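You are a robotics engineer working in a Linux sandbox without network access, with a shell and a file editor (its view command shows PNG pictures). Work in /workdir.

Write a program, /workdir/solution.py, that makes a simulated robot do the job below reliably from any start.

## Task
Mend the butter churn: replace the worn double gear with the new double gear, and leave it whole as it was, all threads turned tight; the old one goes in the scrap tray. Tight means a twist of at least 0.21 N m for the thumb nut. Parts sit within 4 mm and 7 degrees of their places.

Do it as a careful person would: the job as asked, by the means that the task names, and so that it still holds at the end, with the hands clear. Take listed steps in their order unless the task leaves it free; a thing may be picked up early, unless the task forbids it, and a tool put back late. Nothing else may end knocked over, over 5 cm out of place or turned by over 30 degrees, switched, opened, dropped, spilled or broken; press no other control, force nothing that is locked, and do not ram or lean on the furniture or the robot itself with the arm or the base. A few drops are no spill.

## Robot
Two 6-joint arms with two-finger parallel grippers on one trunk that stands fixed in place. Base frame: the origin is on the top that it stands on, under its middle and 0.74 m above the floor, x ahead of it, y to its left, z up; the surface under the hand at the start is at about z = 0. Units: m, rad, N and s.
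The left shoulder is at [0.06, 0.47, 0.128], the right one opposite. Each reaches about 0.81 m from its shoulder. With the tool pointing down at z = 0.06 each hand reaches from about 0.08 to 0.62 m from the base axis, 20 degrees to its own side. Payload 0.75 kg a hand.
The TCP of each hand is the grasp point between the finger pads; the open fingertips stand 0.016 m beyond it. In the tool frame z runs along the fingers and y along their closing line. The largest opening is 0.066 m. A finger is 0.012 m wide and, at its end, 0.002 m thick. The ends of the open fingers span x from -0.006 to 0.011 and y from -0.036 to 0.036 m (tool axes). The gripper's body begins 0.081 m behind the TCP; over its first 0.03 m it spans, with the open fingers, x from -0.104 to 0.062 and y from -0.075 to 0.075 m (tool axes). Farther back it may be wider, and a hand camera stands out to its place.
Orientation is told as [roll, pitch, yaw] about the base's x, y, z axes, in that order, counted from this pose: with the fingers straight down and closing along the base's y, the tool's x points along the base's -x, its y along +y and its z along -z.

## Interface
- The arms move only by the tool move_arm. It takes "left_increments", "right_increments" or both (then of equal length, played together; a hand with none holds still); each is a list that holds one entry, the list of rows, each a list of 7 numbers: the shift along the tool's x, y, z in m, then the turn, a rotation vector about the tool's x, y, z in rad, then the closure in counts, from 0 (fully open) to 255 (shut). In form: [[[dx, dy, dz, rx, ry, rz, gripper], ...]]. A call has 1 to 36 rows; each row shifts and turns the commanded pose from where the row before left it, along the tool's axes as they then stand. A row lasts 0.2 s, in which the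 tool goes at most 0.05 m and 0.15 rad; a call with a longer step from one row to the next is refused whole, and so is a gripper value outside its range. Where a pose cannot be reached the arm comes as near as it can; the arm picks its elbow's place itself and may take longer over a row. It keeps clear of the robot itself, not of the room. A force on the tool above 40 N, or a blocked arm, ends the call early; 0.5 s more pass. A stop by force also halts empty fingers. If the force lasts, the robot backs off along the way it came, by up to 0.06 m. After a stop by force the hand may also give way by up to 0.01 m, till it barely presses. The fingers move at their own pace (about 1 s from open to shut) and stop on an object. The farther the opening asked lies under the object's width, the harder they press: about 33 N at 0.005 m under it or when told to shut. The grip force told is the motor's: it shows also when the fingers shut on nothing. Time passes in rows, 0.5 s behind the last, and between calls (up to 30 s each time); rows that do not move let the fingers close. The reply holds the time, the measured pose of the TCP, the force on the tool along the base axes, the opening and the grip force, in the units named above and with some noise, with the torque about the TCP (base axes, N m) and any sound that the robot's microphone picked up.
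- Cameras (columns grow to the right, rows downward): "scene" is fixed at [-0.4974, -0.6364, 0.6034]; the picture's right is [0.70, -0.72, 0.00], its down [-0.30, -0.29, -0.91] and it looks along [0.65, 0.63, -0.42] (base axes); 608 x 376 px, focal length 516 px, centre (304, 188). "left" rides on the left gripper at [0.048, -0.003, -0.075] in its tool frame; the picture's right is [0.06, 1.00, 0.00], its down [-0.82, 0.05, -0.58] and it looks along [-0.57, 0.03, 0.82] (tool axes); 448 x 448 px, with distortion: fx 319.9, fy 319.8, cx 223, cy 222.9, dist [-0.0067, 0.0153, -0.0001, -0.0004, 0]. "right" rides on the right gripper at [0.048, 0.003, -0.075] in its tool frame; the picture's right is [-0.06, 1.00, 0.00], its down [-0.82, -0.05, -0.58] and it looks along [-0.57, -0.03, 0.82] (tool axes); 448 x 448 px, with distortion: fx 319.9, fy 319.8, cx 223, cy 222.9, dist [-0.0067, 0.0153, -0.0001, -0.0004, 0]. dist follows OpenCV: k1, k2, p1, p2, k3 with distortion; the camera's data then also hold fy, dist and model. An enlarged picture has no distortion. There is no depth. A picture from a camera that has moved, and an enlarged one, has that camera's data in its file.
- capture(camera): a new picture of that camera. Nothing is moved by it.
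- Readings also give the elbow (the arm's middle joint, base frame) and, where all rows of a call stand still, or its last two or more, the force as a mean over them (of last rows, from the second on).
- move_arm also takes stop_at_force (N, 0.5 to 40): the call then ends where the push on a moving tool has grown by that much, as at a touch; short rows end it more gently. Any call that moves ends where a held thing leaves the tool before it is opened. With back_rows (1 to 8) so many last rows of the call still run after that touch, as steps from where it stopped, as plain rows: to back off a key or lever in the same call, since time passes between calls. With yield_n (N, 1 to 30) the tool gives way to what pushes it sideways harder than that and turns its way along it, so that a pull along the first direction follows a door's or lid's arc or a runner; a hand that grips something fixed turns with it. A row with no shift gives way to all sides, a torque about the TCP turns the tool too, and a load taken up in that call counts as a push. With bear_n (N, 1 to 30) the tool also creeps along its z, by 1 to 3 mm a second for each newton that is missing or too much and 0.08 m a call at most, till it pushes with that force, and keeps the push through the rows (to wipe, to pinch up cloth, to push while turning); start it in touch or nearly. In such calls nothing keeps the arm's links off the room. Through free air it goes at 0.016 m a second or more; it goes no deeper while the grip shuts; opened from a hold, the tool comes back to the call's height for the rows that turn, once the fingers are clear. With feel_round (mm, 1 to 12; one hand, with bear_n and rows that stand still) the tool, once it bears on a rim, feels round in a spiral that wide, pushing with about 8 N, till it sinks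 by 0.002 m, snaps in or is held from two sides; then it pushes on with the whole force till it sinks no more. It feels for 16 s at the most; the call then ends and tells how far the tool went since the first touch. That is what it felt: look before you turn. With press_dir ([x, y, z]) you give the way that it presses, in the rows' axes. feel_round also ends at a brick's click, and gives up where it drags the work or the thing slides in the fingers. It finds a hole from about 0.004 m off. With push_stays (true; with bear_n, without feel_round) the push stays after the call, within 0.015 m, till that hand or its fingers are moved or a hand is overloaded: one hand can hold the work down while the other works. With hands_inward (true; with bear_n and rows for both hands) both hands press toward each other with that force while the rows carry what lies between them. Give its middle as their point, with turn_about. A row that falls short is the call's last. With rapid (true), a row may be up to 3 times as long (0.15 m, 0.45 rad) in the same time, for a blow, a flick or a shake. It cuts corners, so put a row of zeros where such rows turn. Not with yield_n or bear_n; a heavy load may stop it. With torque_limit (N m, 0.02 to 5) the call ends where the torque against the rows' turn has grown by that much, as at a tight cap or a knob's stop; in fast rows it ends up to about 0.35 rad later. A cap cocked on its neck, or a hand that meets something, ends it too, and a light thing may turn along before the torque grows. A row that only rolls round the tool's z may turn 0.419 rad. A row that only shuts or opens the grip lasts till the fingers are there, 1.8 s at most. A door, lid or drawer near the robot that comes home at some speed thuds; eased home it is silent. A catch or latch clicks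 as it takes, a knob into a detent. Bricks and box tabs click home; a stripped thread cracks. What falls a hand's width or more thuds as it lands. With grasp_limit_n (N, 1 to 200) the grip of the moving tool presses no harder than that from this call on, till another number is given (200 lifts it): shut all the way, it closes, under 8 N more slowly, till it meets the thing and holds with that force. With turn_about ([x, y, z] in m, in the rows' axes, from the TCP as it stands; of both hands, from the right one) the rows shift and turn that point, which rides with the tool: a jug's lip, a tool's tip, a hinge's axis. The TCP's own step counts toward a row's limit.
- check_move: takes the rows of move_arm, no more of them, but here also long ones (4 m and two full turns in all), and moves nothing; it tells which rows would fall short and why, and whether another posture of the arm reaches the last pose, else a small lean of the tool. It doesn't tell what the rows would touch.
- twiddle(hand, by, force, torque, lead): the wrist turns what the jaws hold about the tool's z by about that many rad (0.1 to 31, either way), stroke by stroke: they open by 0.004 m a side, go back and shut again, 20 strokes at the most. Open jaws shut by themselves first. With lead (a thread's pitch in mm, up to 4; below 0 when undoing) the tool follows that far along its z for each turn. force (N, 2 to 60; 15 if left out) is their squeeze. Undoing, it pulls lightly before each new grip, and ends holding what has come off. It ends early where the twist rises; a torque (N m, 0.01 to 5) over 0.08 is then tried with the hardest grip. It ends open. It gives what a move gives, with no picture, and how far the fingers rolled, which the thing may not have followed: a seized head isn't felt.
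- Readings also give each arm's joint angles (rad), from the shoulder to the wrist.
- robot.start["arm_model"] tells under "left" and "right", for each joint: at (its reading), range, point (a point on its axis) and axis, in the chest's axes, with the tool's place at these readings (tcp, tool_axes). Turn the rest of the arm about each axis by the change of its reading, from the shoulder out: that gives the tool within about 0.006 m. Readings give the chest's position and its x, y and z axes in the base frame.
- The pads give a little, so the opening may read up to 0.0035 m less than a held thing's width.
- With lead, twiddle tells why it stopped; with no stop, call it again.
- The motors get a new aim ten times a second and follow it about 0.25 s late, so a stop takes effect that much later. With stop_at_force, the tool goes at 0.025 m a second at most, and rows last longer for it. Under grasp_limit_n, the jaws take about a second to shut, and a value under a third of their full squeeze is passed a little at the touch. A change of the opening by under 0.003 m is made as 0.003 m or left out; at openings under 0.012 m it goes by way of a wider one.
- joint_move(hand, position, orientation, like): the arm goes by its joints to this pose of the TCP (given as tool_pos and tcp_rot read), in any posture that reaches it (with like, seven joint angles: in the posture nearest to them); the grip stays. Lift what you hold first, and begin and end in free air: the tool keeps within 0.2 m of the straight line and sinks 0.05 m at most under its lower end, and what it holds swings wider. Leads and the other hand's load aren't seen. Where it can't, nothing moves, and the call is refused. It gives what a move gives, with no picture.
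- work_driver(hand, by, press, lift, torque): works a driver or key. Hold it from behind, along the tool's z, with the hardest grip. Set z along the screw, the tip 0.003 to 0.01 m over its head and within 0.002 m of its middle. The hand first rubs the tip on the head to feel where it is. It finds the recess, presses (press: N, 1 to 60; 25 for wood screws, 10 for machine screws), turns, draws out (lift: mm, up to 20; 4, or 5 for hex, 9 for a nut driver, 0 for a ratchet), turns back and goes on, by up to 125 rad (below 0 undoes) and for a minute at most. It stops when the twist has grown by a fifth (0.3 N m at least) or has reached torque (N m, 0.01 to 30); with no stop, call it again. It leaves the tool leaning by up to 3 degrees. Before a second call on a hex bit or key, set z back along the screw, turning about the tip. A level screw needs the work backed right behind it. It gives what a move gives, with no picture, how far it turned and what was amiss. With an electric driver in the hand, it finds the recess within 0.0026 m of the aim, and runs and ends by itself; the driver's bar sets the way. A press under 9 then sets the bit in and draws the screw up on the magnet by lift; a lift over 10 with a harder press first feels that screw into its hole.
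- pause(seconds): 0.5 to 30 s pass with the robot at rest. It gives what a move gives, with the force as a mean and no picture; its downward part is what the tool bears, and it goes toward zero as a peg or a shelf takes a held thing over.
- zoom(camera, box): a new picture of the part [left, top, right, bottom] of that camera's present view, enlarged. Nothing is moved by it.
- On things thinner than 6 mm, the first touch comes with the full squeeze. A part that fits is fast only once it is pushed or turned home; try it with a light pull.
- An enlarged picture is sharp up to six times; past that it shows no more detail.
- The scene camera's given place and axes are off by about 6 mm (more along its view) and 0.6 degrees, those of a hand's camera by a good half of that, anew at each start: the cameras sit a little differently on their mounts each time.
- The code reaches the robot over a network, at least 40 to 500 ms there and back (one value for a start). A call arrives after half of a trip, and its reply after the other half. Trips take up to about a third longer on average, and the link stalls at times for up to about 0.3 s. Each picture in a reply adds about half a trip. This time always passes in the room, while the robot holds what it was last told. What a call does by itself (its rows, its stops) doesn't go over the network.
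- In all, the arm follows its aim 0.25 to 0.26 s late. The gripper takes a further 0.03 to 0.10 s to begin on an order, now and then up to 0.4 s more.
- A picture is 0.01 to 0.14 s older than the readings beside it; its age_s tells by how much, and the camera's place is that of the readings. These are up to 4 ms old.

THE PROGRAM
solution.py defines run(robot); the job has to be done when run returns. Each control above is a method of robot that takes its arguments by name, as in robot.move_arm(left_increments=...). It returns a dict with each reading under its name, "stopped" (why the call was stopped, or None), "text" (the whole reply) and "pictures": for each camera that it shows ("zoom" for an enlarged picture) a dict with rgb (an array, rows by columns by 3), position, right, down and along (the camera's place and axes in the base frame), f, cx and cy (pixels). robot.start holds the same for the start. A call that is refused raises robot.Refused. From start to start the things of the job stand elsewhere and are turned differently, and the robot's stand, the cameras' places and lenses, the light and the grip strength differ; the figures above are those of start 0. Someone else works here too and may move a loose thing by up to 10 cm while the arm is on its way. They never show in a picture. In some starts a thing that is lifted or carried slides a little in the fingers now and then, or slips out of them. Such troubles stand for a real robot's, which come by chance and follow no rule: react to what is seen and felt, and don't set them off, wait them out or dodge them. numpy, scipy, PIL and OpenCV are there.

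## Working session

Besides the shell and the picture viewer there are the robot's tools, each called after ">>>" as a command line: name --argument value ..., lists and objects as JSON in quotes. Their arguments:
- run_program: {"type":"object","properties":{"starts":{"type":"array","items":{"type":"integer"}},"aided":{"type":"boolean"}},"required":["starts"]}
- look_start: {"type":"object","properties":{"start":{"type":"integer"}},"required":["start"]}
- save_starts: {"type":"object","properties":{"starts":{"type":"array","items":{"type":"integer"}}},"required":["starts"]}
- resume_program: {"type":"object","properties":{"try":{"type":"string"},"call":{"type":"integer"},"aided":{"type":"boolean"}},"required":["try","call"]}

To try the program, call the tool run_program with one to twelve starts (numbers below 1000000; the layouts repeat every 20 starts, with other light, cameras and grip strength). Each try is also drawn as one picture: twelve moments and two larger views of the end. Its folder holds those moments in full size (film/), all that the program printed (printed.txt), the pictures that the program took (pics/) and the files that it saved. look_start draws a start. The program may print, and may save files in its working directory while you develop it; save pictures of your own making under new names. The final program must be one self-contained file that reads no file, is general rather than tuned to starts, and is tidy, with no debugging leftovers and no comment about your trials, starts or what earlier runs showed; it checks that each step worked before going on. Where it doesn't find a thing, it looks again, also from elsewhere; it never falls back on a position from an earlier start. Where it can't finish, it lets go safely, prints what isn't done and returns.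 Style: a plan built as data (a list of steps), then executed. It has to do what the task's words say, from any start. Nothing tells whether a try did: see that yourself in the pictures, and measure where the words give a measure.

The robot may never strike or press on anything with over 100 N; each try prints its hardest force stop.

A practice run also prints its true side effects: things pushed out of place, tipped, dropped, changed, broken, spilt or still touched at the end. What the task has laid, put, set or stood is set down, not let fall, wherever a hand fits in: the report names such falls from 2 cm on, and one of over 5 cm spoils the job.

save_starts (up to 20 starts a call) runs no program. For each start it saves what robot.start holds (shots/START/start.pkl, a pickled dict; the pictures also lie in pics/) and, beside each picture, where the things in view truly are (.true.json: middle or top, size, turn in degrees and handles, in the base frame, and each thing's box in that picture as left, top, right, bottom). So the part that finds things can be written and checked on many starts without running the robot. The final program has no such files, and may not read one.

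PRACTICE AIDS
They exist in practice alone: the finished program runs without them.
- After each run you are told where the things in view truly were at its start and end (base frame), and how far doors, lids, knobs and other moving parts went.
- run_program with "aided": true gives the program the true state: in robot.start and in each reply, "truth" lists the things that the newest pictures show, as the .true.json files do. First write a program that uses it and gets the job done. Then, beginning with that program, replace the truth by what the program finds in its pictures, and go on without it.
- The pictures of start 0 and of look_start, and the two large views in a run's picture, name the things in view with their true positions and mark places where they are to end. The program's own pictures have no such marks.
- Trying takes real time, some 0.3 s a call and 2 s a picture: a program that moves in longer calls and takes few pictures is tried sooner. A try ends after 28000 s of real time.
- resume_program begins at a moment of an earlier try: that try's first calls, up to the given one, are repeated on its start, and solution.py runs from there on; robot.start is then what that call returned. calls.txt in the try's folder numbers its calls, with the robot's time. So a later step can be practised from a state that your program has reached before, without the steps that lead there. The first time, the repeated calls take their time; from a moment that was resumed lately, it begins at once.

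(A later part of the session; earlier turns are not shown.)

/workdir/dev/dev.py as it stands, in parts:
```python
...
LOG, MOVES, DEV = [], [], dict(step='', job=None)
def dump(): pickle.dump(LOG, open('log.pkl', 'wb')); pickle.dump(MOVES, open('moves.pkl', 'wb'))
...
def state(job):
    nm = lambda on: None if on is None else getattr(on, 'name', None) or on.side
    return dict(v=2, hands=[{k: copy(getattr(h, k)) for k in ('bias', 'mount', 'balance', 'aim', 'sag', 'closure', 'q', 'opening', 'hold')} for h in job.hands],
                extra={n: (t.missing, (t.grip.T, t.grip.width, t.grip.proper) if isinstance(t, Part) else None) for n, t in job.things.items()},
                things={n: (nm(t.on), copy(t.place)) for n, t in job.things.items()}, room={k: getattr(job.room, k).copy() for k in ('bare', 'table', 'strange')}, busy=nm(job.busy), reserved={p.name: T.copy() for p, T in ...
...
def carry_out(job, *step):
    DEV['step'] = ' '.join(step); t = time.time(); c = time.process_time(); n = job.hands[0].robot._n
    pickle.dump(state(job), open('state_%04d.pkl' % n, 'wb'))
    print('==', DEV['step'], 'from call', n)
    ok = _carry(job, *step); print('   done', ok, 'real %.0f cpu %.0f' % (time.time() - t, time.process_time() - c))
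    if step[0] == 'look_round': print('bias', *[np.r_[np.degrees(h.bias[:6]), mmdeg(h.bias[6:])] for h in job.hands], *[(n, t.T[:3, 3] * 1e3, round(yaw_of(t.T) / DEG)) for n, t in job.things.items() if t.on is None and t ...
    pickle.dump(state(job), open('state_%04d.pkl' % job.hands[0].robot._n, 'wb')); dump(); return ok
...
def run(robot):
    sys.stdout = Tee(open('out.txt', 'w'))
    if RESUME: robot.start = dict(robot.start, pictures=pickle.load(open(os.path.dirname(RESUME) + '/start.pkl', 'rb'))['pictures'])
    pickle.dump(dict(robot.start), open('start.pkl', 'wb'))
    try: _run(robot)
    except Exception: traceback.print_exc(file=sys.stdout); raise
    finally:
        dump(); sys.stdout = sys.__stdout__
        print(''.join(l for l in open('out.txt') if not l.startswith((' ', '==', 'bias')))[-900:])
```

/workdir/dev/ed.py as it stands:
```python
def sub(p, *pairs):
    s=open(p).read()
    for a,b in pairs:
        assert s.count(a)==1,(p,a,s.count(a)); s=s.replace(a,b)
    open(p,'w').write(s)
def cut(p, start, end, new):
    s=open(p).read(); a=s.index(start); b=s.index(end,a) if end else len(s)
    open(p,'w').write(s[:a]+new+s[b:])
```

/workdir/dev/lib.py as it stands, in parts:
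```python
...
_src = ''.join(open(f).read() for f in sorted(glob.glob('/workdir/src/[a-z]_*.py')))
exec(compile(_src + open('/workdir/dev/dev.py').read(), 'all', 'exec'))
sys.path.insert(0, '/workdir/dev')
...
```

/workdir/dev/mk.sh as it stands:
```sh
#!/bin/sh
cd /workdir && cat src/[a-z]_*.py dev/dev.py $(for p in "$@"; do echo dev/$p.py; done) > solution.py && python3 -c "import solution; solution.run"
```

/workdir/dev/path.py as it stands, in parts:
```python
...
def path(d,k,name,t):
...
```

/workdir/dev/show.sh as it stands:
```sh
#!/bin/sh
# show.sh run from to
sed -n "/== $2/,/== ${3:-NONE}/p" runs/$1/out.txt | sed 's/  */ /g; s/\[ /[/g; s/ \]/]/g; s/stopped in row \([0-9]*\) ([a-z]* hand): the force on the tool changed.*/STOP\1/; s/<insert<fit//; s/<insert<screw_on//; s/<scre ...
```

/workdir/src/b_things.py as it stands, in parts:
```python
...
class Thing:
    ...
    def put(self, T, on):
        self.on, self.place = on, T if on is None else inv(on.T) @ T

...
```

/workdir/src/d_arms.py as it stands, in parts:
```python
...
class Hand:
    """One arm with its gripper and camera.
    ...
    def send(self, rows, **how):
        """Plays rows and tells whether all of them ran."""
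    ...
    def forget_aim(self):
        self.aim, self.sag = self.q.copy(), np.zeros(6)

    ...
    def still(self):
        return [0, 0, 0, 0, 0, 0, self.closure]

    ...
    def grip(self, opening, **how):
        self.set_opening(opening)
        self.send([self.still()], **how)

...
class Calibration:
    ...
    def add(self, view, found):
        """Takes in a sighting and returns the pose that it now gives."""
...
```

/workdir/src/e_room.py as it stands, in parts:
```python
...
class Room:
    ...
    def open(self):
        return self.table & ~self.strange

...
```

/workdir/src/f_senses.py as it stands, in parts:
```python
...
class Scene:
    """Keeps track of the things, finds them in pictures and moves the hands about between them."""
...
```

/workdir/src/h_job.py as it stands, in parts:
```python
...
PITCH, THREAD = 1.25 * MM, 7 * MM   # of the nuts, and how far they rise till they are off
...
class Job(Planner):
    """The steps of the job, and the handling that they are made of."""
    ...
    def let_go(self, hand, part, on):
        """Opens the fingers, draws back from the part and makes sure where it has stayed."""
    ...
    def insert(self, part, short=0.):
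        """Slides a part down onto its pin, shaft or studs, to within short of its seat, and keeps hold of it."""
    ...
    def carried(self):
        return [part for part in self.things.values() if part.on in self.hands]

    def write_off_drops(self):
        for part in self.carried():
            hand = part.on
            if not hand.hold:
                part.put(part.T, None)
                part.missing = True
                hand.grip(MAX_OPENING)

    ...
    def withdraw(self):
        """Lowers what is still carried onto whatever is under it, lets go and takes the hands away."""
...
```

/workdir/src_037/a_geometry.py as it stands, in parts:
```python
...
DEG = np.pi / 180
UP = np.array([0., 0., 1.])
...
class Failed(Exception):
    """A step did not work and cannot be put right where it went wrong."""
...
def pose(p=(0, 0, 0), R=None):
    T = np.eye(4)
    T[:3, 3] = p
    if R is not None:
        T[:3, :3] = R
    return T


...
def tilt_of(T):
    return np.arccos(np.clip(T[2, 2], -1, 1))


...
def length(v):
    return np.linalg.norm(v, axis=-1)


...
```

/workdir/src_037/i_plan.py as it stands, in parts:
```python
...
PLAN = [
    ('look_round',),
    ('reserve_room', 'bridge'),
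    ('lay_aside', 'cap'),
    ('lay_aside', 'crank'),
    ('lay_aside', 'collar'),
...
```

View /workdir/runs/037_start116/film.png

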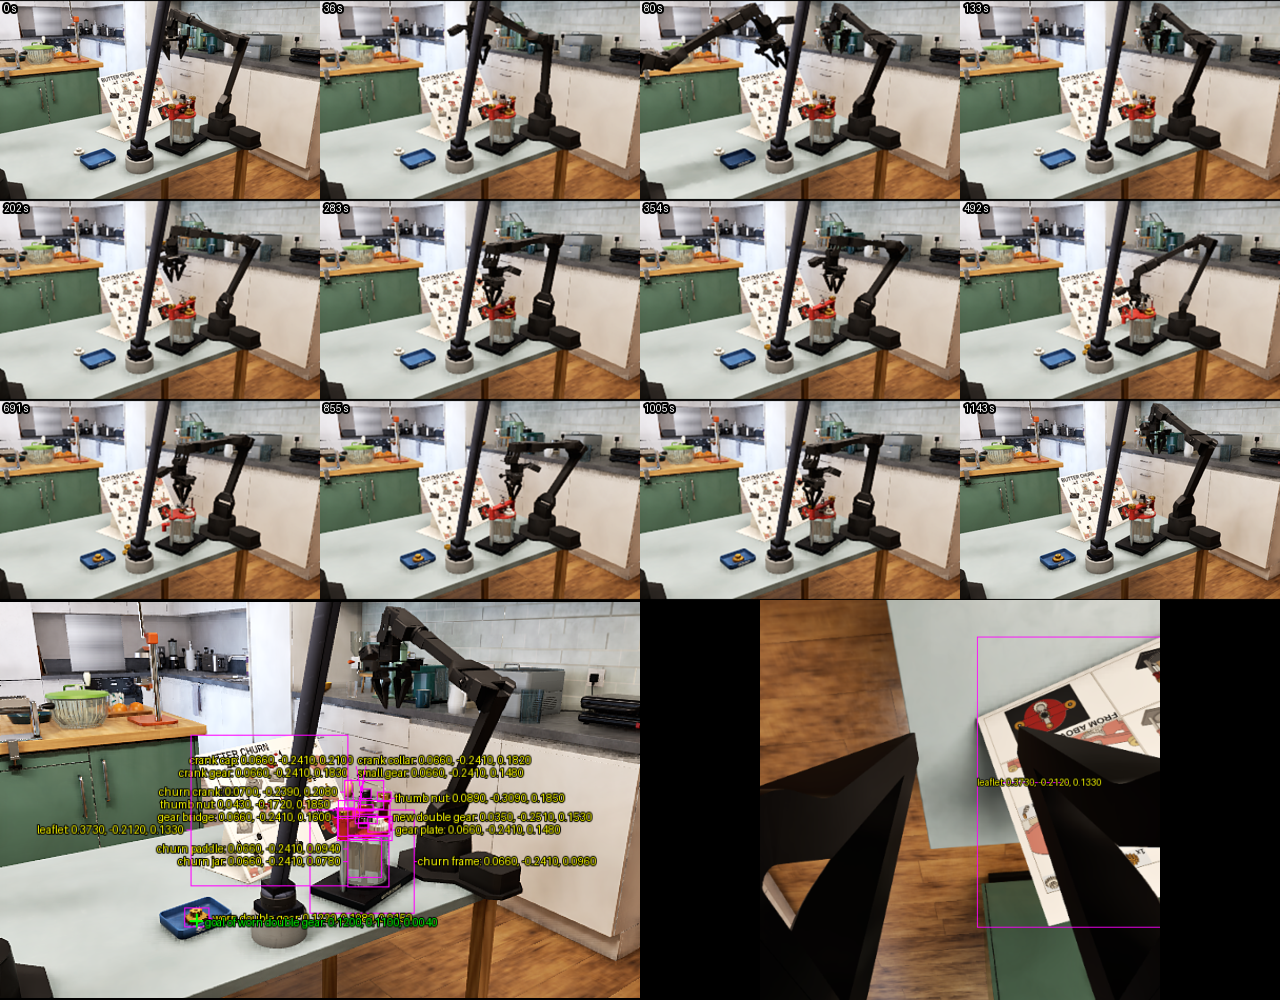

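```bash
cd /workdir && cp -r src src_038 && W=190 sh dev/show.sh 037_start115 'scrap worn' 'fit new' | grep -v '^    [lr] ' ; grep -c . runs/037_start115/out.txt; W=190 sh dev/show.sh 037_start115 'look_round' 'reserve_room' | grep -v '^    [lr] '
```

```text
== scrap worn gear from call 273
 r #274 t532 travel<reach_for<take p [117.51 -206.26 196.87] r0.29 miss [-2.5 -1.64 2.32 0.17 -0.27 0.22] F [0.4 -0.2 0.7] Mz 0.00 w35.9 
 see[61] churn True 0.83/1090 change [-0.44 0.04 0.15 -0.02 0.15 -0.06] tilt 0.2 z -0.0
 see[61] worn gear True 0.76/419 change [0.11 0.1 0.08 0.4 -0.49 -0.] place [0. 0.15 0.08 0.63 -0.05 -0.]
 r #276 t534 go<reach_for<take p [118.89 -203.47 186.08] r0.29 miss [-0.48 1.29 -0.79 -0.21 0.06 0.05] F [-0.4 0.5 1.1] Mz -0.03 w35.9 
 r #277 t535 go<reach_for<take p [120.71 -204.76 171.06] r0.29 miss [1.26 -0.09 -1.1 -0.1 -0.01 -0.03] F [0.4 0.7 0.4] Mz 0.00 w35.9 
 r #278 t536 go<settle<reach_for p [118.82 -204.86 171.48] r0.29 miss [-0.63 -0.19 -0.69 -0.21 0.04 0.15] F [0.1 0.1 -1.8] Mz 0.02 w35.9 
 r #279 t537 grip<lift<take p [118.5 -205.85 171.99] r0.29 miss F [-0.2 1. 0.7] Mz 0.03 w21.3 
 r #280 t539 go<lift<take p [118.3 -205.64 199.67] r0.29 miss [-0.11 0.2 0.68 0.37 0.09 0.09] F [0.5 0.1 -2.] Mz -0.04 w21.3 
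 r #281 t545 travel<bring<park p [120.25 1.71 68.64] r0.54 miss [-0.71 0.42 -1.2 -0.11 0.23 -0.25] F [-1.2 0.8 1.] Mz 0.02 w21.3 
 see[62] worn gear True 0.71/382 0.59/316 change [-0.06 -0.09 0.06 0.01 0.03 -0.03] tilt 0.3 z 38.9
 r #283 t547 go<touch_down<park p [120.79 1.79 45.62] r0.53 miss [-0.21 0.41 0.84 -0.14 -0.01 0.2] F [0.6 -0.2 1.] Mz -0.02 w21.3 
 r #284 t549 go<touch_down<park p [120.56 0.4 29.93] r0.54 miss [-0.44 -0.99 12.15 -0.2 -0.01 -0.15] F [0.2 -0.8 -1.1] Mz -0.01 w21.3 STOP10
 r #285 t550 grip<let_go<park p [120.52 -1. 29.96] r0.54 miss F [-0.4 -1.6 -0.2] Mz 0.01 w36.4 
 r #286 t552 go<let_go<park p [120.81 -2.99 47.27] r0.53 miss [0.2 -2.37 -5.67 -1.48 0.18 0.11] F [-0.4 0. -2.3] Mz 0.01 w36.4 
 see[63] worn gear True 0.77/434 change [-0.02 -0.25 -0.22 0.35 -0.22 -0.07] tilt 0.3 z -0.1
 r #288 t564 travel<rest<travel p [253.16 -470.93 361.35] r-0.02 miss [-1.74 -2.16 1.11 0.81 -0.84 -0.23] F [0.9 -0.6 1.5] Mz -0.03 w36.4 
 l #289 t572 travel<reach_for<take p [124.66 1.86 47.08] r-1.14 miss [2.41 4.37 -5.56 1.38 -0.2 0.14] F [0.2 -0.4 1.2] Mz 0.01 w35.9 
 see[64] worn gear False 0.01/3 0.00/12 change [0. 0. 0. 0. 0. 0.] tilt 0.3 z -0.1
 l #291 t580 travel<rest<travel p [260.07 465.32 362.34] r0.00 miss [1.82 -1.89 4.44 -0.17 -1.32 -0.51] F [1. -0.4 1.2] Mz 0.01 w35.9 
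 r #292 t588 travel<look_at<picture_of p [108.02 -10.57 90.24] r0.03 miss [-9.14 1.17 3.34 0.2 -0.81 0.81] F [0.7 0.1 0.7] Mz -0.03 w66.0 
 see[65] churn False 0.00/0 0.00/0 change [0. 0. 0. 0. 0. 0.] tilt 0.2 z -0.0
 recognise[65] worn gear [119.5 -1.36 0.] 0.07/80 0.02/19 0.01/14 0.05/38 0.06/31 [163.53 -2.35 23.78] yaw 15.6 tilt 72.0 0
 r #294 t597 travel<look_at<picture_of p [109.87 -49.97 193.28] r0.02 miss [0.72 3.82 -4.84 -0.7 -0.25 0.37] F [0. 4. 1.5] Mz 0.00 w66.0 
 see[66] churn False 1.00/46 change [0. 0. 0. 0. 0. 0.] tilt 0.2 z -0.0
 r #296 t604 travel<rest<travel p [254.57 -470.05 359.38] r-0.02 miss [-0.33 -1.28 -0.86 1.04 -0.79 -0.01] F [0.2 -0.7 1.] Mz 0.02 w66.0 
 l #297 t612 travel<look_at<picture_of p [198.77 26.4 79.11] r-0.04 miss [0.9 7.72 -5.13 1.28 -0.18 0.19] F [-0.2 -0.8 0.9] Mz 0.01 w66.0 
 see[67] churn False 0.94/142 change [0. 0. 0. 0. 0. 0.] tilt 0.2 z -0.0
 recognise[67] worn gear [200.22 8.94 0.] 0.75/352 0.47/190 0.40/164 0.70/222 0.77/364 [202.88 12.85 -0.06] yaw -17.1 tilt 0.2 2
 l #299 t622 travel<look_at<picture_of p [194.61 11.3 84.9] r-1.45 miss [1.72 -0.89 0.65 0.08 0.05 -0.04] F [-1.5 3.7 -0.3] Mz 0.00 w66.0 
 see[68] churn False 0.00/0 0.00/0 change [0. 0. 0. 0. 0. 0.] tilt 0.2 z -0.0
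 recognise[68] worn gear [202.87 12.89 0.] 0.77/355 0.42/190 0.40/181 0.72/223 0.75/344 [202.62 12.68 0.08] yaw 19.0 tilt 0.1 2
 l #301 t633 travel<reach_for<take p [206.44 13.98 52.32] r-1.00 miss [0.66 1.82 -0.33 -0.29 -0.26 0.31] F [0.2 0. 1.4] Mz 0.01 w35.9 
 see[69] worn gear True 0.80/446 change [0.02 -0.28 -0.04 0.28 -0.07 0.02] tilt 0.1 z -0.1
 l #303 t634 go<reach_for<take p [207.17 10.94 44.28] r-0.99 miss [1.42 -0.68 -0.32 -0.09 0.08 -0.11] F [-2. 2.9 0.4] Mz -0.01 w35.9 
 l #304 t635 go<reach_for<take p [207.01 12.38 30.53] r-1.00 miss [1.22 0.75 0.63 0.09 0.01 -0.06] F [-0.1 -0.5 1.9] Mz 0.01 w35.9 
 l #305 t636 go<settle<reach_for p [205.22 12.49 29.44] r-1.00 miss [-0.57 0.85 -0.47 0.23 0.09 -0.06] F [0.1 0.2 0.7] Mz 0.02 w35.9 
 l #306 t637 go<settle<reach_for p [205.82 11.6 29.02] r-1.01 miss [0.03 -0.03 -0.89 0.14 -0.23 0.06] F [-0.2 1.2 0.] Mz 0.00 w35.9 
 l #307 t638 grip<lift<take p [206.03 11.1 29.52] r-1.01 miss F [-0.2 2.5 1.2] Mz 0.01 w21.3 
 l #308 t640 go<lift<take p [205.96 11.35 37.89] r-1.00 miss [0.04 0.26 -6.64 0.89 0.25 -0.04] F [-0.3 -1.9 -1.3] Mz 0.03 w21.3 
 l #309 t645 travel<bring<offer p [108.29 257.9 104.38] r0.38 miss [-0.46 -0.69 3.62 -1.07 -0.26 0.32] F [0.1 -2.1 0.4] Mz 0.01 w21.3 
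 see[70] worn gear True 0.72/385 0.66/377 change [0.11 -0.11 -2.09 0.44 -0.49 0.35] tilt 0.6 z 72.6
 see[70] scrap tray True 1.00/230 change [0.25 0.67 0.91 0.2 -0.76 0.14] tilt 0.3 z -1.9
 l #311 t648 go<touch_down<scrap p [109.9 259.63 50.6] r0.40 miss [1.21 0.02 -0.13 -0.19 -0.04 -0.21] F [0.1 -0.1 1.7] Mz 0.04 w21.3 
 l #312 t651 go<touch_down<scrap p [109.59 259.99 34.4] r0.40 miss [0.9 0.37 10.67 -0.23 -0.14 0.04] F [-0.3 0.1 3.6] Mz -0.01 w21.3 STOP11
 l #313 t652 grip<let_go<scrap p [108.87 261.18 34.4] r0.40 miss F [-0.7 0.5 0.4] Mz 0.02 w36.4 
 l #314 t654 go<let_go<scrap p [109.17 263.58 54.94] r0.40 miss [0.13 2.17 -0.63 1.05 0.25 -0.11] F [-0.1 -1.1 -2.5] Mz -0.06 w36.4 
 see[71] scrap tray True 0.78/681 change [0.04 -0.34 -0.37 -0.64 -0.34 -0.21] tilt 0.5 z -2.3
 see[71] worn gear True 0.78/417 change [-0.21 0.21 0.07 0.68 0.42 0.17] tilt 0.2 z 2.4
 done True real 132 cpu 28
== fit new gear from call 315
705
== look_round from call 1
 l #2 t2 travel<survey<look_round p [217.2 442.1 360.1] r0.00 miss [-0.27 -0.22 0.1 -0.02 -0.11 -0.2] F [1.2 -1. 2.1] Mz 0.01 w66.0 
 l #4 t6 travel<survey<look_round p [201.5 326.9 358.4] r-0.01 miss [0.19 -1.79 -1.59 0.53 -0.2 0.08] F [-0.5 0.5 -0.5] Mz 0.00 w66.0 
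 l #6 t8 travel<survey<look_round p [267.9 227.4 357.9] r0.01 miss [2.31 2.43 -2.1 0.12 -0.05 -0.02] F [-2.8 1. -1.5] Mz 0.02 w66.0 
 l #8 t11 travel<survey<look_round p [113.6 153.9 360.6] r-0.00 miss [-1.87 -1.06 0.6 0.55 -0.14 -0.1] F [-0.7 0.3 0.2] Mz -0.01 w66.0 
 l #10 t14 travel<survey<look_round p [101.8 317.2 359.] r0.01 miss [0.49 1.65 -1. -0.2 0.07 -0.23] F [0.2 -1.8 2.7] Mz -0.01 w66.0 
 l #12 t17 travel<survey<look_round p [-17.4 306. 359.3] r-0.02 miss [-1.23 -0.96 -0.7 0.45 -0.52 0.58] F [0.7 0.8 -1.4] Mz 0.01 w66.0 
 l #14 t24 travel<rest<travel p [259.6 470.4 363.1] r0.02 miss [-0.29 0.3 3.11 -0.92 -1.2 -0.3] F [-0.7 0.4 -0.9] Mz -0.02 w66.0 
 r #15 t26 travel<survey<look_round p [216.5 -441.9 361.2] r0.00 miss [-0.97 0.22 1.2 0.25 -0.07 -0.32] F [0.8 0.8 0.8] Mz -0.03 w66.0 
 r #17 t30 travel<survey<look_round p [202.5 -328.2 358.] r-0.00 miss [1.19 0.29 -1.99 -0.61 -0.2 0.27] F [-0.4 -1.7 -1.4] Mz 0.01 w66.0 
 r #19 t32 travel<survey<look_round p [265.9 -224. 359.6] r0.00 miss [0.31 0.77 -0.4 -0.06 0.2 -0.21] F [-1.4 -1.3 -1.4] Mz 0.01 w66.0 
 r #21 t35 travel<survey<look_round p [115.7 -153.2 358.3] r-0.01 miss [0.23 1.56 -1.7 -0.48 -0.44 0.39] F [0.2 1.6 2.5] Mz -0.02 w66.0 
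 r #23 t37 travel<survey<look_round p [97.9 -316.2 360.2] r0.02 miss [-3.41 -0.85 0.2 0.56 0.09 -0.23] F [1.4 0.8 1.4] Mz 0.00 w66.0 
 r #25 t41 travel<survey<look_round p [-14.1 -305.5 359.1] r-0.02 miss [2.07 1.26 -0.9 -0.29 -0.33 0.17] F [0.5 -1.4 -1.] Mz 0.01 w66.0 
 recognise[10] churn [152.44 -183.48 0.] 0.72/430 0.75/699 0.83/890 [159.35 -174.48 3.43] yaw -47.5 tilt 2.4 
 r #27 t48 travel<look_at<calibrate p [142.3 -218.3 330.5] r0.01 miss [1.39 0.11 -0.97 0.15 0.07 -0.06] F [0.2 2.3 1.3] Mz 0.03 w66.0 
 recognise[12] churn [159.35 -174.48 0.] 0.79/667 0.84/1060 0.71/828 [155.86 -176.16 0.15] yaw -47.0 tilt 2.0 
 r #29 t52 travel<look_at<calibrate p [170.98 -206.08 312.61] r-1.35 miss [1.8 1.16 -0.22 -0.13 0.28 -0.37] F [-0.1 2.8 1.5] Mz 0.01 w66.0 
 recognise[13] churn [137.95 -181.61 0.] 0.80/650 0.84/973 0.65/768 [136.84 -180.78 0.69] yaw -46.4 tilt 0.2 
 r #31 t59 travel<look_at<calibrate p [92.23 -199.84 315.04] r1.34 miss [-0.21 -1.54 0.12 -0.16 -0.23 -0.21] F [0.5 2.2 1.5] Mz 0.02 w66.0 
 recognise[14] churn [138.85 -178.68 0.] 0.78/692 0.83/1129 0.70/854 [137.63 -179.66 0.19] yaw -46.2 tilt 0.1 
 r #33 t64 travel<look_at<calibrate p [103.42 -290.08 330.29] r0.05 miss [-1.89 -1.45 0.68 0.6 -0.14 -0.29] F [-0.1 1.3 2.] Mz -0.03 w66.0 
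 recognise[15] churn [137.65 -181.91 0.] 0.84/630 0.85/1062 0.76/805 [138.28 -181.33 0.3] yaw -45.8 tilt 0.2 
 r #35 t70 travel<rest<travel p [255.64 -467.29 359.09] r-0.03 miss [-0.07 -2.4 -1.18 1.35 -0.15 0.28] F [0. -0.1 -2.8] Mz 0.00 w66.0 
 l #36 t76 travel<look_at<calibrate p [114.8 -39.19 345.89] r-0.00 miss [-3.56 -0.54 -3.69 0.95 -0.84 0.29] F [0. 0.1 -0.2] Mz -0.05 w66.0 
 recognise[16] churn [137.89 -181.89 0.] 0.79/504 0.83/831 0.61/678 [153.1 -183.01 -0.99] yaw -44.6 tilt 0.6 
 l #38 t80 travel<look_at<calibrate p [85.16 -69.66 313.93] r-1.12 miss [3.55 -1.5 -12.75 1.5 0.04 0.13] F [0.7 -5.5 3.] Mz -0.01 w66.0 
 recognise[17] churn [140.15 -183.03 0.] 0.75/583 0.82/971 0.66/793 [140.25 -181.81 0.09] yaw -46.3 tilt 0.4 
 l #40 t86 travel<look_at<calibrate p [168.84 -52.97 330.07] r1.10 miss [-0.36 -0.3 0.36 -0.24 0.08 0.38] F [2. -4.7 3.1] Mz 0.00 w66.0 
 recognise[18] churn [141.18 -183.45 0.] 0.81/559 0.85/953 0.68/884 [139.08 -184.08 -0.03] yaw -46.6 tilt 0.4 
 l #42 t90 travel<look_at<calibrate p [122.68 -45.24 340.81] r-0.02 miss [-0.71 4.32 8.26 -0.91 -0.14 -0.53] F [-0.7 4.1 -2.9] Mz 0.04 w66.0 
 recognise[19] churn [142.33 -184.36 0.] 0.79/528 0.83/828 0.63/693 [142.9 -183.82 -0.26] yaw -47.0 tilt 0.2 
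 l #44 t98 travel<look_at<picture_of p [103.89 292.35 142.31] r-0.05 miss [2.95 -3.64 4.82 -0.38 -0.27 0.92] F [0.1 0.1 1.] Mz -0.03 w66.0 
 see[20] churn False 0.87/150 change [0. 0. 0. 0. 0. 0.] tilt 0.0 z 0.0
 recognise[20] scrap tray [108.83 266.43 -0.] 0.95/362 [109.18 261.61 -3.63] yaw 79.6 tilt 0.5 1
 l #46 t103 travel<look_at<picture_of p [78.48 260.12 136.58] r-1.57 miss [-0.32 1.06 -0.92 -0.03 -0.04 0.01] F [0.5 -0.1 1.] Mz 0.02 w66.0 
 see[21] churn False 0.00/0 0.00/0 change [0. 0. 0. 0. 0. 0.] tilt 0.0 z 0.0
 recognise[21] scrap tray [109.28 261.59 -0.] 0.88/343 [108.94 262.05 -2.85] yaw 79.7 tilt 0.8 1
 l #48 t111 travel<look_at<picture_of p [123.75 124.38 83.9] r-0.03 miss [2.06 0.08 -0.35 0.19 0.18 0.2] F [-0.2 -0.5 1.] Mz 0.03 w66.0 
 see[22] churn True 0.82/202 change [-1.11 0.06 -1.99 0.44 0.33 -0.02] tilt 0.5 z -2.0
 recognise[22] new gear [122.86 114.37 -0.] 0.85/368 0.43/170 0.51/156 0.86/249 [123.58 111.36 -0.44] yaw 19.9 tilt 0.1 1
 l #50 t118 travel<look_at<picture_of p [114.79 112.56 83.26] r-1.45 miss [1.18 0.61 -0.99 0.06 -0.1 -0.02] F [0. 1.3 -0.6] Mz 0.01 w66.0 
 see[23] churn False 0.00/0 0.00/0 change [0. 0. 0. 0. 0. 0.] tilt 0.5 z -2.0
 recognise[23] new gear [123.59 111.38 -0.] 0.87/387 0.42/172 0.53/170 0.86/253 [123.6 111.21 -0.47] yaw 20.0 tilt 0.1 1
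 done True real 126 cpu 23
bias
 [-0.31 -0.57 0.86 1.29 -0.54 1.84 0.25 0.08 0.07 0.08 0.16 0.03]
 [-1.11 -0.1 0.03 1.59 1.21 -0.69 0.36 -0. 0.03 -0.15 0.11 -0.01]
 ('churn', array([141.07, -182.93, -1.99]), -47)
 ('new gear', array([123.58, 111.36, -0.44]), 20)
 ('scrap tray', array([108.94, 262.05, -2.85]), 80)
== reserve_room bridge from call 51
```

```bash
cd /workdir && cat > dev/slip.py <<'EOF'

# ---- a forced slip at a random point of the first carry of each step, with the real recovery
TRUE = {'cap': 'crank cap', 'crank': 'churn crank', 'collar': 'crank collar', 'first nut': 'thumb nut', 'second nut': 'thumb nut', 'bridge': 'gear bridge', 'crank gear': 'crank gear', 'worn gear': 'worn double gear', 'new gear': 'new double gear'}
_follow2 = Hand.follow
def _f2(self, path, *a, **k):
    if DEV.get('arm') and self.hold and not k and not a:
        DEV['arm'] = None; qs = [self.q]
        for q in path: qs += list(np.linspace(qs[-1], q, 5)[1:])
        n = int(DEV['rng'].uniform(0, 1) ** 1.3 * (len(qs) - 1))
        _follow2(self, (path[:(n - 1) // 4] + [qs[n]]) if n else [self.q]); self.grip(self.opening + .004); self.send([self.still()] * 3); self.forget_aim()
        part = DEV['job'].carried()[0]; print('DROP', part.name, 'from', (part.middle * 1e3).round(), 'call', self.robot._n)
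        raise Failed('forced slip')
    return _follow2(self, path, *a, **k)
Hand.follow = _f2
def true_near(thing):
    ts = [x for x in DEV.get('truth') or [] if x['name'] == TRUE.get(thing.name)]
    t = min(ts, key=lambda x: length(np.array(x['centre']) - thing.middle), default=None)
    return 'truth none' if t is None else 'truth off %s tilt %d' % (((np.array(t['centre']) - thing.middle) * 1e3).round(), t['tilt'])
_find = Scene.find
def _fi(self, thing, views=()):
    n = len(LOG); _find(self, thing, views)
    print('FOUND', thing.name, 'views %d:%d' % (n, len(LOG)), 'at', (thing.middle * 1e3).round(), 'tilt %.0f' % (tilt_of(thing.T) / DEG), getattr(thing.on, 'name', None), true_near(thing))
Scene.find = _fi
_lift3 = Job.lift
def _li3(self, hand, part, height):
    if not part.grip.proper: print('PINCH', part.name, hand.side, 'lean %.0f' % (180 - tilt_of(hand.T) / DEG), 'width %.1f' % (part.grip.width * 1e3), 'call', hand.robot._n)
    _lift3(self, hand, part, height)
Job.lift = _li3
_td = Job.touch_down
def _td3(self, hand, part, goal):
    if tilt_of(goal) > .1 or not part.grip.proper: print('DOWN', part.name, hand.side, 'at', (goal[:3, 3] * 1e3).round(), 'tilt %.0f' % (tilt_of(goal) / DEG), 'lean %.0f' % (180 - tilt_of(hand.T) / DEG), 'call', hand.robot._n)
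    return _td(self, hand, part, goal)
Job.touch_down = _td3
def set_on(self, name):
    nut = self.things[name]
    if nut.on is not self.churn: self.let_go(self.insert(nut, short=THREAD), nut, self.churn)
Job.set_on = set_on
_take_stock = Job.take_stock
def _ts(self):
    self.write_off_drops(); pickle.dump(state(self), open('state_%04d.pkl' % self.hands[0].robot._n, 'wb')); _take_stock(self)
Job.take_stock = _ts
CHANCE = 1
def _run(robot):
    job = Job(robot); DEV['rng'] = np.random.default_rng(int(abs(robot.start['right_tool_pos'][0]) * 1e4) + len(PLAN)); gone = set()
    for step in PLAN:
        if step[-1] in gone: continue
        step = ('set_on', step[1]) if step[0] == 'screw_on' else step
        DEV['arm'] = len(step) > 1 and step[0] != 'reserve_room' and DEV['rng'].uniform() < CHANCE
        if not carry_out(job, *step):
            print('GIVEN UP', step); DEV['arm'] = None
            if len(step) < 2: return
            with suppress(Failed): job.withdraw()
            gone.add(step[-1])
            for t in job.things.values():
                if t.missing: t.missing = False; t.put(pose([-.3, 0, -.7]), None); gone.add(t.name)
EOF
python3 - <<'EOF'
exec(open('/workdir/dev/ed.py').read())
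sub('/workdir/dev/dev.py',("if not l.startswith((' ', '==', 'bias')))[-900:])","if not l.startswith((' ', '==', 'bias', 'PINCH', 'DOWN', 'FOUND', 'DROP')))[-500:])"))
EOF
sh dev/mk.sh slip
```

```text
(no output)
```

>>> run_program --starts '[114,118]' --aided true

```text
start 114: the program ran to its end; ended at 8318 s after 2907 calls; force stops 15, the hardest at 59 N; side effects: churn double on the floor; churn nut0 on the floor; picture: runs/038_start114/film.png
truly, at the start (base frame, m): churn frame middle [0.091, -0.206, 0.096], turned -35.0 degrees; churn jar middle [0.091, -0.206, 0.078], turned -35.0 degrees; churn paddle middle [0.091, -0.206, 0.094], turned -35.0 degrees; gear plate middle [0.091, -0.206, 0.148], turned -35.0 degrees; new double gear middle [0.111, 0.035, 0.011], turned -29.0 degrees; crank gear middle [0.091, -0.206, 0.183], turned -35.0 degrees; gear bridge middle [0.091, -0.206, 0.16], turned -35.0 degrees; churn crank middle [0.093, -0.203, 0.208], turned -35.0 degrees; crank cap middle [0.091, -0.206, 0.211], turned -35.0 degrees; thumb nut middle [0.032, -0.165, 0.186], turned -35.0 degrees; thumb nut middle [0.15, -0.247, 0.186], turned -35.0 degrees; worn double gear middle [0.072, -0.233, 0.153], turned -35.0 degrees; leaflet middle [0.391, -0.305, 0.133], turned -93.0 degrees; window gable middle [0.32, 0.575, 0.073], turned 90.0 degrees; door gable middle [0.38, 0.575, 0.073], turned 90.0 degrees; gingerbread wall middle [0.44, 0.575, 0.045], turned 90.0 degrees
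truly, at the end (base frame, m): churn frame middle [0.25, -0.21, 0.096], turned -85.0 degrees; churn jar middle [0.25, -0.208, 0.078], turned -86.0 degrees; churn paddle middle [0.25, -0.209, 0.094], turned -87.0 degrees; gear plate middle [0.251, -0.21, 0.148], turned -85.0 degrees; crank gear middle [0.277, -0.232, 0.171], turned -116.0 degrees; gear bridge middle [0.248, -0.468, 0.018], turned 0.0 degrees; crank collar middle [0.118, -0.003, 0.005], turned 158.0 degrees; churn crank middle [0.061, -0.331, 0.012], turned 13.0 degrees; crank cap middle [0.318, -0.1, 0.008], turned -45.0 degrees; thumb nut middle [0.249, -0.9, -0.732], turned 66.0 degrees; thumb nut middle [0.114, -0.048, 0.008], turned -23.0 degrees; worn double gear middle [0.219, -0.212, 0.153], turned -82.0 degrees; churn scrap top [0.295, 0.075, 0.004], turned -151.0 degrees; window gable middle [0.32, 0.575, 0.073], turned 90.0 degrees; door gable middle [0.38, 0.575, 0.073], turned 90.0 degrees; leaflet middle [0.429, -0.305, 0.133], turned -89.0 degrees
ollar to its place
fit collar: no hand can bring the collar to its place
GIVEN UP ('fit', 'collar')
fit cap: the right hand was stopped on its way
fit cap: the right hand was stopped on its way
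fit cap: the right hand was stopped on its way
fit cap: the right hand was stopped on its way
fit cap: the right hand was stopped on its way
fit cap: the right hand was stopped on its way
fit cap: the right hand was stopped on its way
fit cap: the right hand was stopped on its way
GIVEN UP ('fit', 'cap')

start 118: the program ran to its end; ended at 2742 s after 1065 calls; force stops 2, the hardest at 54 N; side effects: churn nut0 was dropped, not set down; churn nut1 was dropped, not set down; churn wheel was dropped, not set down; churn bridge was dropped, not set down; churn crank was dropped, not set down; picture: runs/038_start118/film.png
truly, at the start (base frame, m): churn frame middle [0.081, -0.226, 0.096], turned -71.0 degrees; churn jar middle [0.081, -0.226, 0.078], turned -71.0 degrees; churn paddle middle [0.081, -0.226, 0.094], turned -71.0 degrees; gear plate middle [0.081, -0.226, 0.148], turned -71.0 degrees; new double gear middle [0.041, 0.159, 0.011], turned 152.0 degrees; crank gear middle [0.081, -0.226, 0.183], turned -71.0 degrees; gear bridge middle [0.081, -0.226, 0.16], turned -71.0 degrees; churn crank middle [0.085, -0.225, 0.208], turned -71.0 degrees; crank cap middle [0.081, -0.226, 0.211], turned -71.0 degrees; worn double gear middle [0.05, -0.237, 0.153], turned -71.0 degrees; window gable middle [0.32, 0.575, 0.073], turned 90.0 degrees; leaflet middle [0.393, -0.214, 0.133], turned -92.0 degrees; door gable middle [0.38, 0.575, 0.073], turned 90.0 degrees; gingerbread wall middle [0.44, 0.575, 0.045], turned 90.0 degrees; biscuit rack middle [0.41, 0.575, 0.011], turned 90.0 degrees; gingerbread wall middle [0.5, 0.575, 0.045], turned 90.0 degrees
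truly, at the end (base frame, m): churn frame middle [0.081, -0.226, 0.096], turned -71.0 degrees; churn jar middle [0.081, -0.226, 0.078], turned -71.0 degrees; churn paddle middle [0.081, -0.226, 0.094], turned -71.0 degrees; gear plate middle [0.081, -0.226, 0.148], turned -71.0 degrees; new double gear middle [0.051, -0.237, 0.153], turned 0.0 degrees; crank gear middle [0.081, -0.226, 0.183], turned 110.0 degrees; gear bridge middle [0.081, -0.227, 0.16], turned -71.0 degrees; churn crank middle [0.085, -0.225, 0.208], turned -70.0 degrees; crank cap middle [0.081, -0.227, 0.211], turned 179.0 degrees; worn double gear middle [0.14, 0.012, 0.015], turned 42.0 degrees; churn scrap top [0.138, 0.01, 0.004], turned -68.0 degrees; window gable middle [0.32, 0.575, 0.073], turned 90.0 degrees; biscuit rack middle [0.41, 0.575, 0.011], turned 90.0 degrees; leaflet middle [0.393, -0.214, 0.133], turned -92.0 degrees
 left hand
fit bridge: the fingers do not get round the bridge
fit bridge: the part slipped out of the right hand
fit bridge: the part slipped out of the left hand
set_on second nut: forced slip
set_on second nut: the right hand was stopped on its way
set_on second nut: the right hand was stopped on its way
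set_on first nut: the part slipped out of the right hand
fit collar: forced slip
fit collar: the collar is out of reach
fit crank: the part slipped out of the right hand
fit cap: forced slip
```

```bash
cd /workdir; ls; ls runs | tail -20; wc -l src/*.py; grep -E '^(==|DROP|FOUND|GIVEN|[a-z])' runs/038_start114/out.txt | cut -c1-200 | head -150
```

```text
dev
pics
runs
shots
solution.py
src
src_024
src_025
src_026
src_034
src_037
src_038
start0
029_start90
029_start92
030_start90
031_start90
032_start93
032_start96
033_start102
033_start103
033_start106
033_start97
033_start98
033_start99
034_start107
034_start108
035_start108
036_start108
037_start115
037_start116
038_start114
038_start118
   236 src/a_geometry.py
   244 src/b_things.py
   274 src/c_vision.py
   358 src/d_arms.py
   103 src/e_room.py
   342 src/f_senses.py
   137 src/g_choices.py
   337 src/h_job.py
    50 src/i_plan.py
  2081 total
== look_round from call 1
FOUND scrap tray views 20:22 at [293.  76.  10.] tilt 1 None truth none
FOUND new gear views 22:24 at [112.  39.  11.] tilt 0 None truth off [-1. -4. -0.] tilt 0
bias
== reserve_room bridge from call 51
== lay_aside cap from call 51
DROP cap from [ 190. -146.  276.] call 62
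lay_aside cap: forced slip
FOUND cap views 25:27 at [ 190. -146.    8.] tilt 0 None truth off [-0. -1.  0.] tilt 0
== lay_aside crank from call 81
DROP crank from [ -38. -301.   74.] call 90
lay_aside crank: forced slip
FOUND crank views 31:35 at [  58. -328.   11.] tilt 89 None truth off [ 3. -3.  1.] tilt 90
lay_aside crank: the crank is out of reach
lay_aside crank: the crank is out of reach
lay_aside crank: the crank is out of reach
lay_aside crank: the crank is out of reach
lay_aside crank: the crank is out of reach
lay_aside crank: the crank is out of reach
lay_aside crank: the crank is out of reach
GIVEN UP ('lay_aside', 'crank')
== lay_aside collar from call 101
DROP collar from [ 231. -159.  131.] call 110
lay_aside collar: forced slip
FOUND collar views 36:38 at [ 223. -168.    3.] tilt 0 None truth off [ 1. -1.  2.] tilt 0
== unscrew first nut from call 115
DROP first nut from [  34. -164.  253.] call 180
unscrew first nut: forced slip
FOUND first nut views 47:50 at [  62. -185.  184.] tilt 179 None truth off [ 0. -5.  2.] tilt 180
unscrew first nut: the first nut found no level place on the table
unscrew first nut: the first nut found no level place on the table
unscrew first nut: the first nut found no level place on the table
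unscrew first nut: the first nut found no level place on the table
unscrew first nut: the first nut found no level place on the table
unscrew first nut: the right hand was stopped on its way
FOUND first nut views 57:59 at [141. -39.  15.] tilt 90 None truth off [-2. -3.  0.] tilt 90
unscrew first nut: the first nut found no level place on the table
GIVEN UP ('unscrew', 'first nut')
== unscrew second nut from call 258
DROP second nut from [ 135. -107.  237.] call 321
unscrew second nut: forced slip
FOUND second nut views 70:72 at [ 134. -109.    5.] tilt 1 None truth off [ 1. -1.  3.] tilt 0
== lay_aside bridge from call 339
DROP bridge from [ 190. -304.  242.] call 349
lay_aside bridge: forced slip
FOUND bridge views 76:78 at [ 211. -315.   18.] tilt 180 None truth none
FOUND bridge views 80:82 at [154. 100.  19.] tilt 179 None truth off [-1. -3. -1.] tilt 180
FOUND bridge views 84:86 at [125. 247.  13.] tilt 76 None truth off [-3. -4.  2.] tilt 75
FOUND bridge views 88:90 at [137. 260.  17.] tilt 25 None truth off [-9. -2.  1.] tilt 0
FOUND bridge views 91:93 at [137. 261.  16.] tilt 25 None truth off [-9. -3.  2.] tilt 0
FOUND bridge views 94:96 at [131. 262.  16.] tilt 25 None truth off [-10.  -3.   2.] tilt 0
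lay_aside bridge: the bridge does not come away
FOUND bridge views 97:99 at [124. 263.  16.] tilt 0 None truth off [-3. -4.  2.] tilt 0
== lay_aside crank gear from call 448
DROP crank gear from [ 114. -219.  251.] call 458
lay_aside crank gear: forced slip
FOUND crank gear views 103:105 at [ 122. -222.  175.] tilt 13 None truth off [ 1. -2.  0.] tilt 13
== scrap worn gear from call 478
DROP worn gear from [  71. -229.  194.] call 488
scrap worn gear: forced slip
scrap worn gear: the worn gear is not to be found
GIVEN UP ('scrap', 'worn gear')
== fit new gear from call 554
DROP new gear from [ 96. -53. 245.] call 566
fit new gear: forced slip
FOUND new gear views 140:142 at [ 71. -66.  11.] tilt 1 None truth off [-1. -4. -0.] tilt 0
fit new gear: the new gear does not go on
fit new gear: the new gear does not go on
fit new gear: the new gear does not go on
fit new gear: the new gear does not go on
fit new gear: the new gear does not go on
fit new gear: the new gear does not go on
fit new gear: the new gear does not go on
GIVEN UP ('fit', 'new gear')
== fit crank gear from call 1070
DROP crank gear from [200. -19. 130.] call 1080
fit crank gear: forced slip
FOUND crank gear views 197:199 at [201. -19.  29.] tilt 0 None truth off [-2. -1. -0.] tilt 0
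FOUND crank gear views 203:205 at [  95. -197.  184.] tilt 18 None truth off [ 1. -3. -0.] tilt 18
fit crank gear: the crank gear is not in its seat
== fit bridge from call 1159
DROP bridge from [119. 281.  47.] call 1169
fit bridge: forced slip
FOUND bridge views 213:215 at [122. 282.  16.] tilt 0 None truth off [-3. -4.  2.] tilt 0
FOUND churn views 220:222 at [  90. -204.   96.] tilt 1 None truth none
FOUND churn views 223:225 at [  90. -204.   96.] tilt 0 None truth none
FOUND churn views 226:274 at [  90. -204.   94.] tilt 0 None truth none
FOUND churn views 275:277 at [  90. -203.   95.] tilt 0 None truth none
fit bridge: the bridge is not brought to the churn
FOUND churn views 281:283 at [  90. -203.   95.] tilt 0 None truth none
FOUND churn views 284:334 at [  90. -203.   95.] tilt 0 None truth none
FOUND churn views 335:382 at [  90. -203.   95.] tilt 0 None truth none
FOUND churn views 383:433 at [  90. -204.   94.] tilt 0 None truth none
fit bridge: the bridge is not brought to the churn
FOUND churn views 437:439 at [  90. -203.   95.] tilt 0 None truth none
fit bridge: the left hand was stopped on its way
FOUND churn views 462:464 at [  90. -204.   95.] tilt 0 None truth none
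fit bridge: the churn is not to be found
GIVEN UP ('fit', 'bridge')
== set_on second nut from call 1986
DROP second nut from [118. -33.  53.] call 1996
set_on second nut: forced slip
set_on second nut: the right hand was stopped on its way
set_on second nut: the right hand was stopped on its way
set_on second nut: the right hand was stopped on its way
set_on second nut: the right hand was stopped on its way
set_on second nut: the right hand was stopped on its way
set_on second nut: the right hand was stopped on its way
set_on second nut: the right hand was stopped on its way
GIVEN UP ('set_on', 'second nut')
== fit collar from call 2020
DROP collar from [ 220. -157.   47.] call 2031
fit collar: forced slip
FOUND collar views 545:547 at [ 218. -158.    4.] tilt 0 None truth off [ 1. -1.  1.] tilt 0
fit collar: no hand can bring the collar to its place
fit collar: no hand can bring the collar to its place
fit collar: no hand can bring the collar to its place
fit collar: no hand can bring the collar to its place
fit collar: no hand can bring the collar to its place
fit collar: no hand can bring the collar to its place
fit collar: no hand can bring the collar to its place
GIVEN UP ('fit', 'collar')
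== fit cap from call 2851
fit cap: the right hand was stopped on its way
fit cap: the right hand was stopped on its way
fit cap: the right hand was stopped on its way
fit cap: the right hand was stopped on its way
fit cap: the right hand was stopped on its way
fit cap: the right hand was stopped on its way
fit cap: the right hand was stopped on its way
fit cap: the right hand was stopped on its way
GIVEN UP ('fit', 'cap')
== rest from call 2908
```

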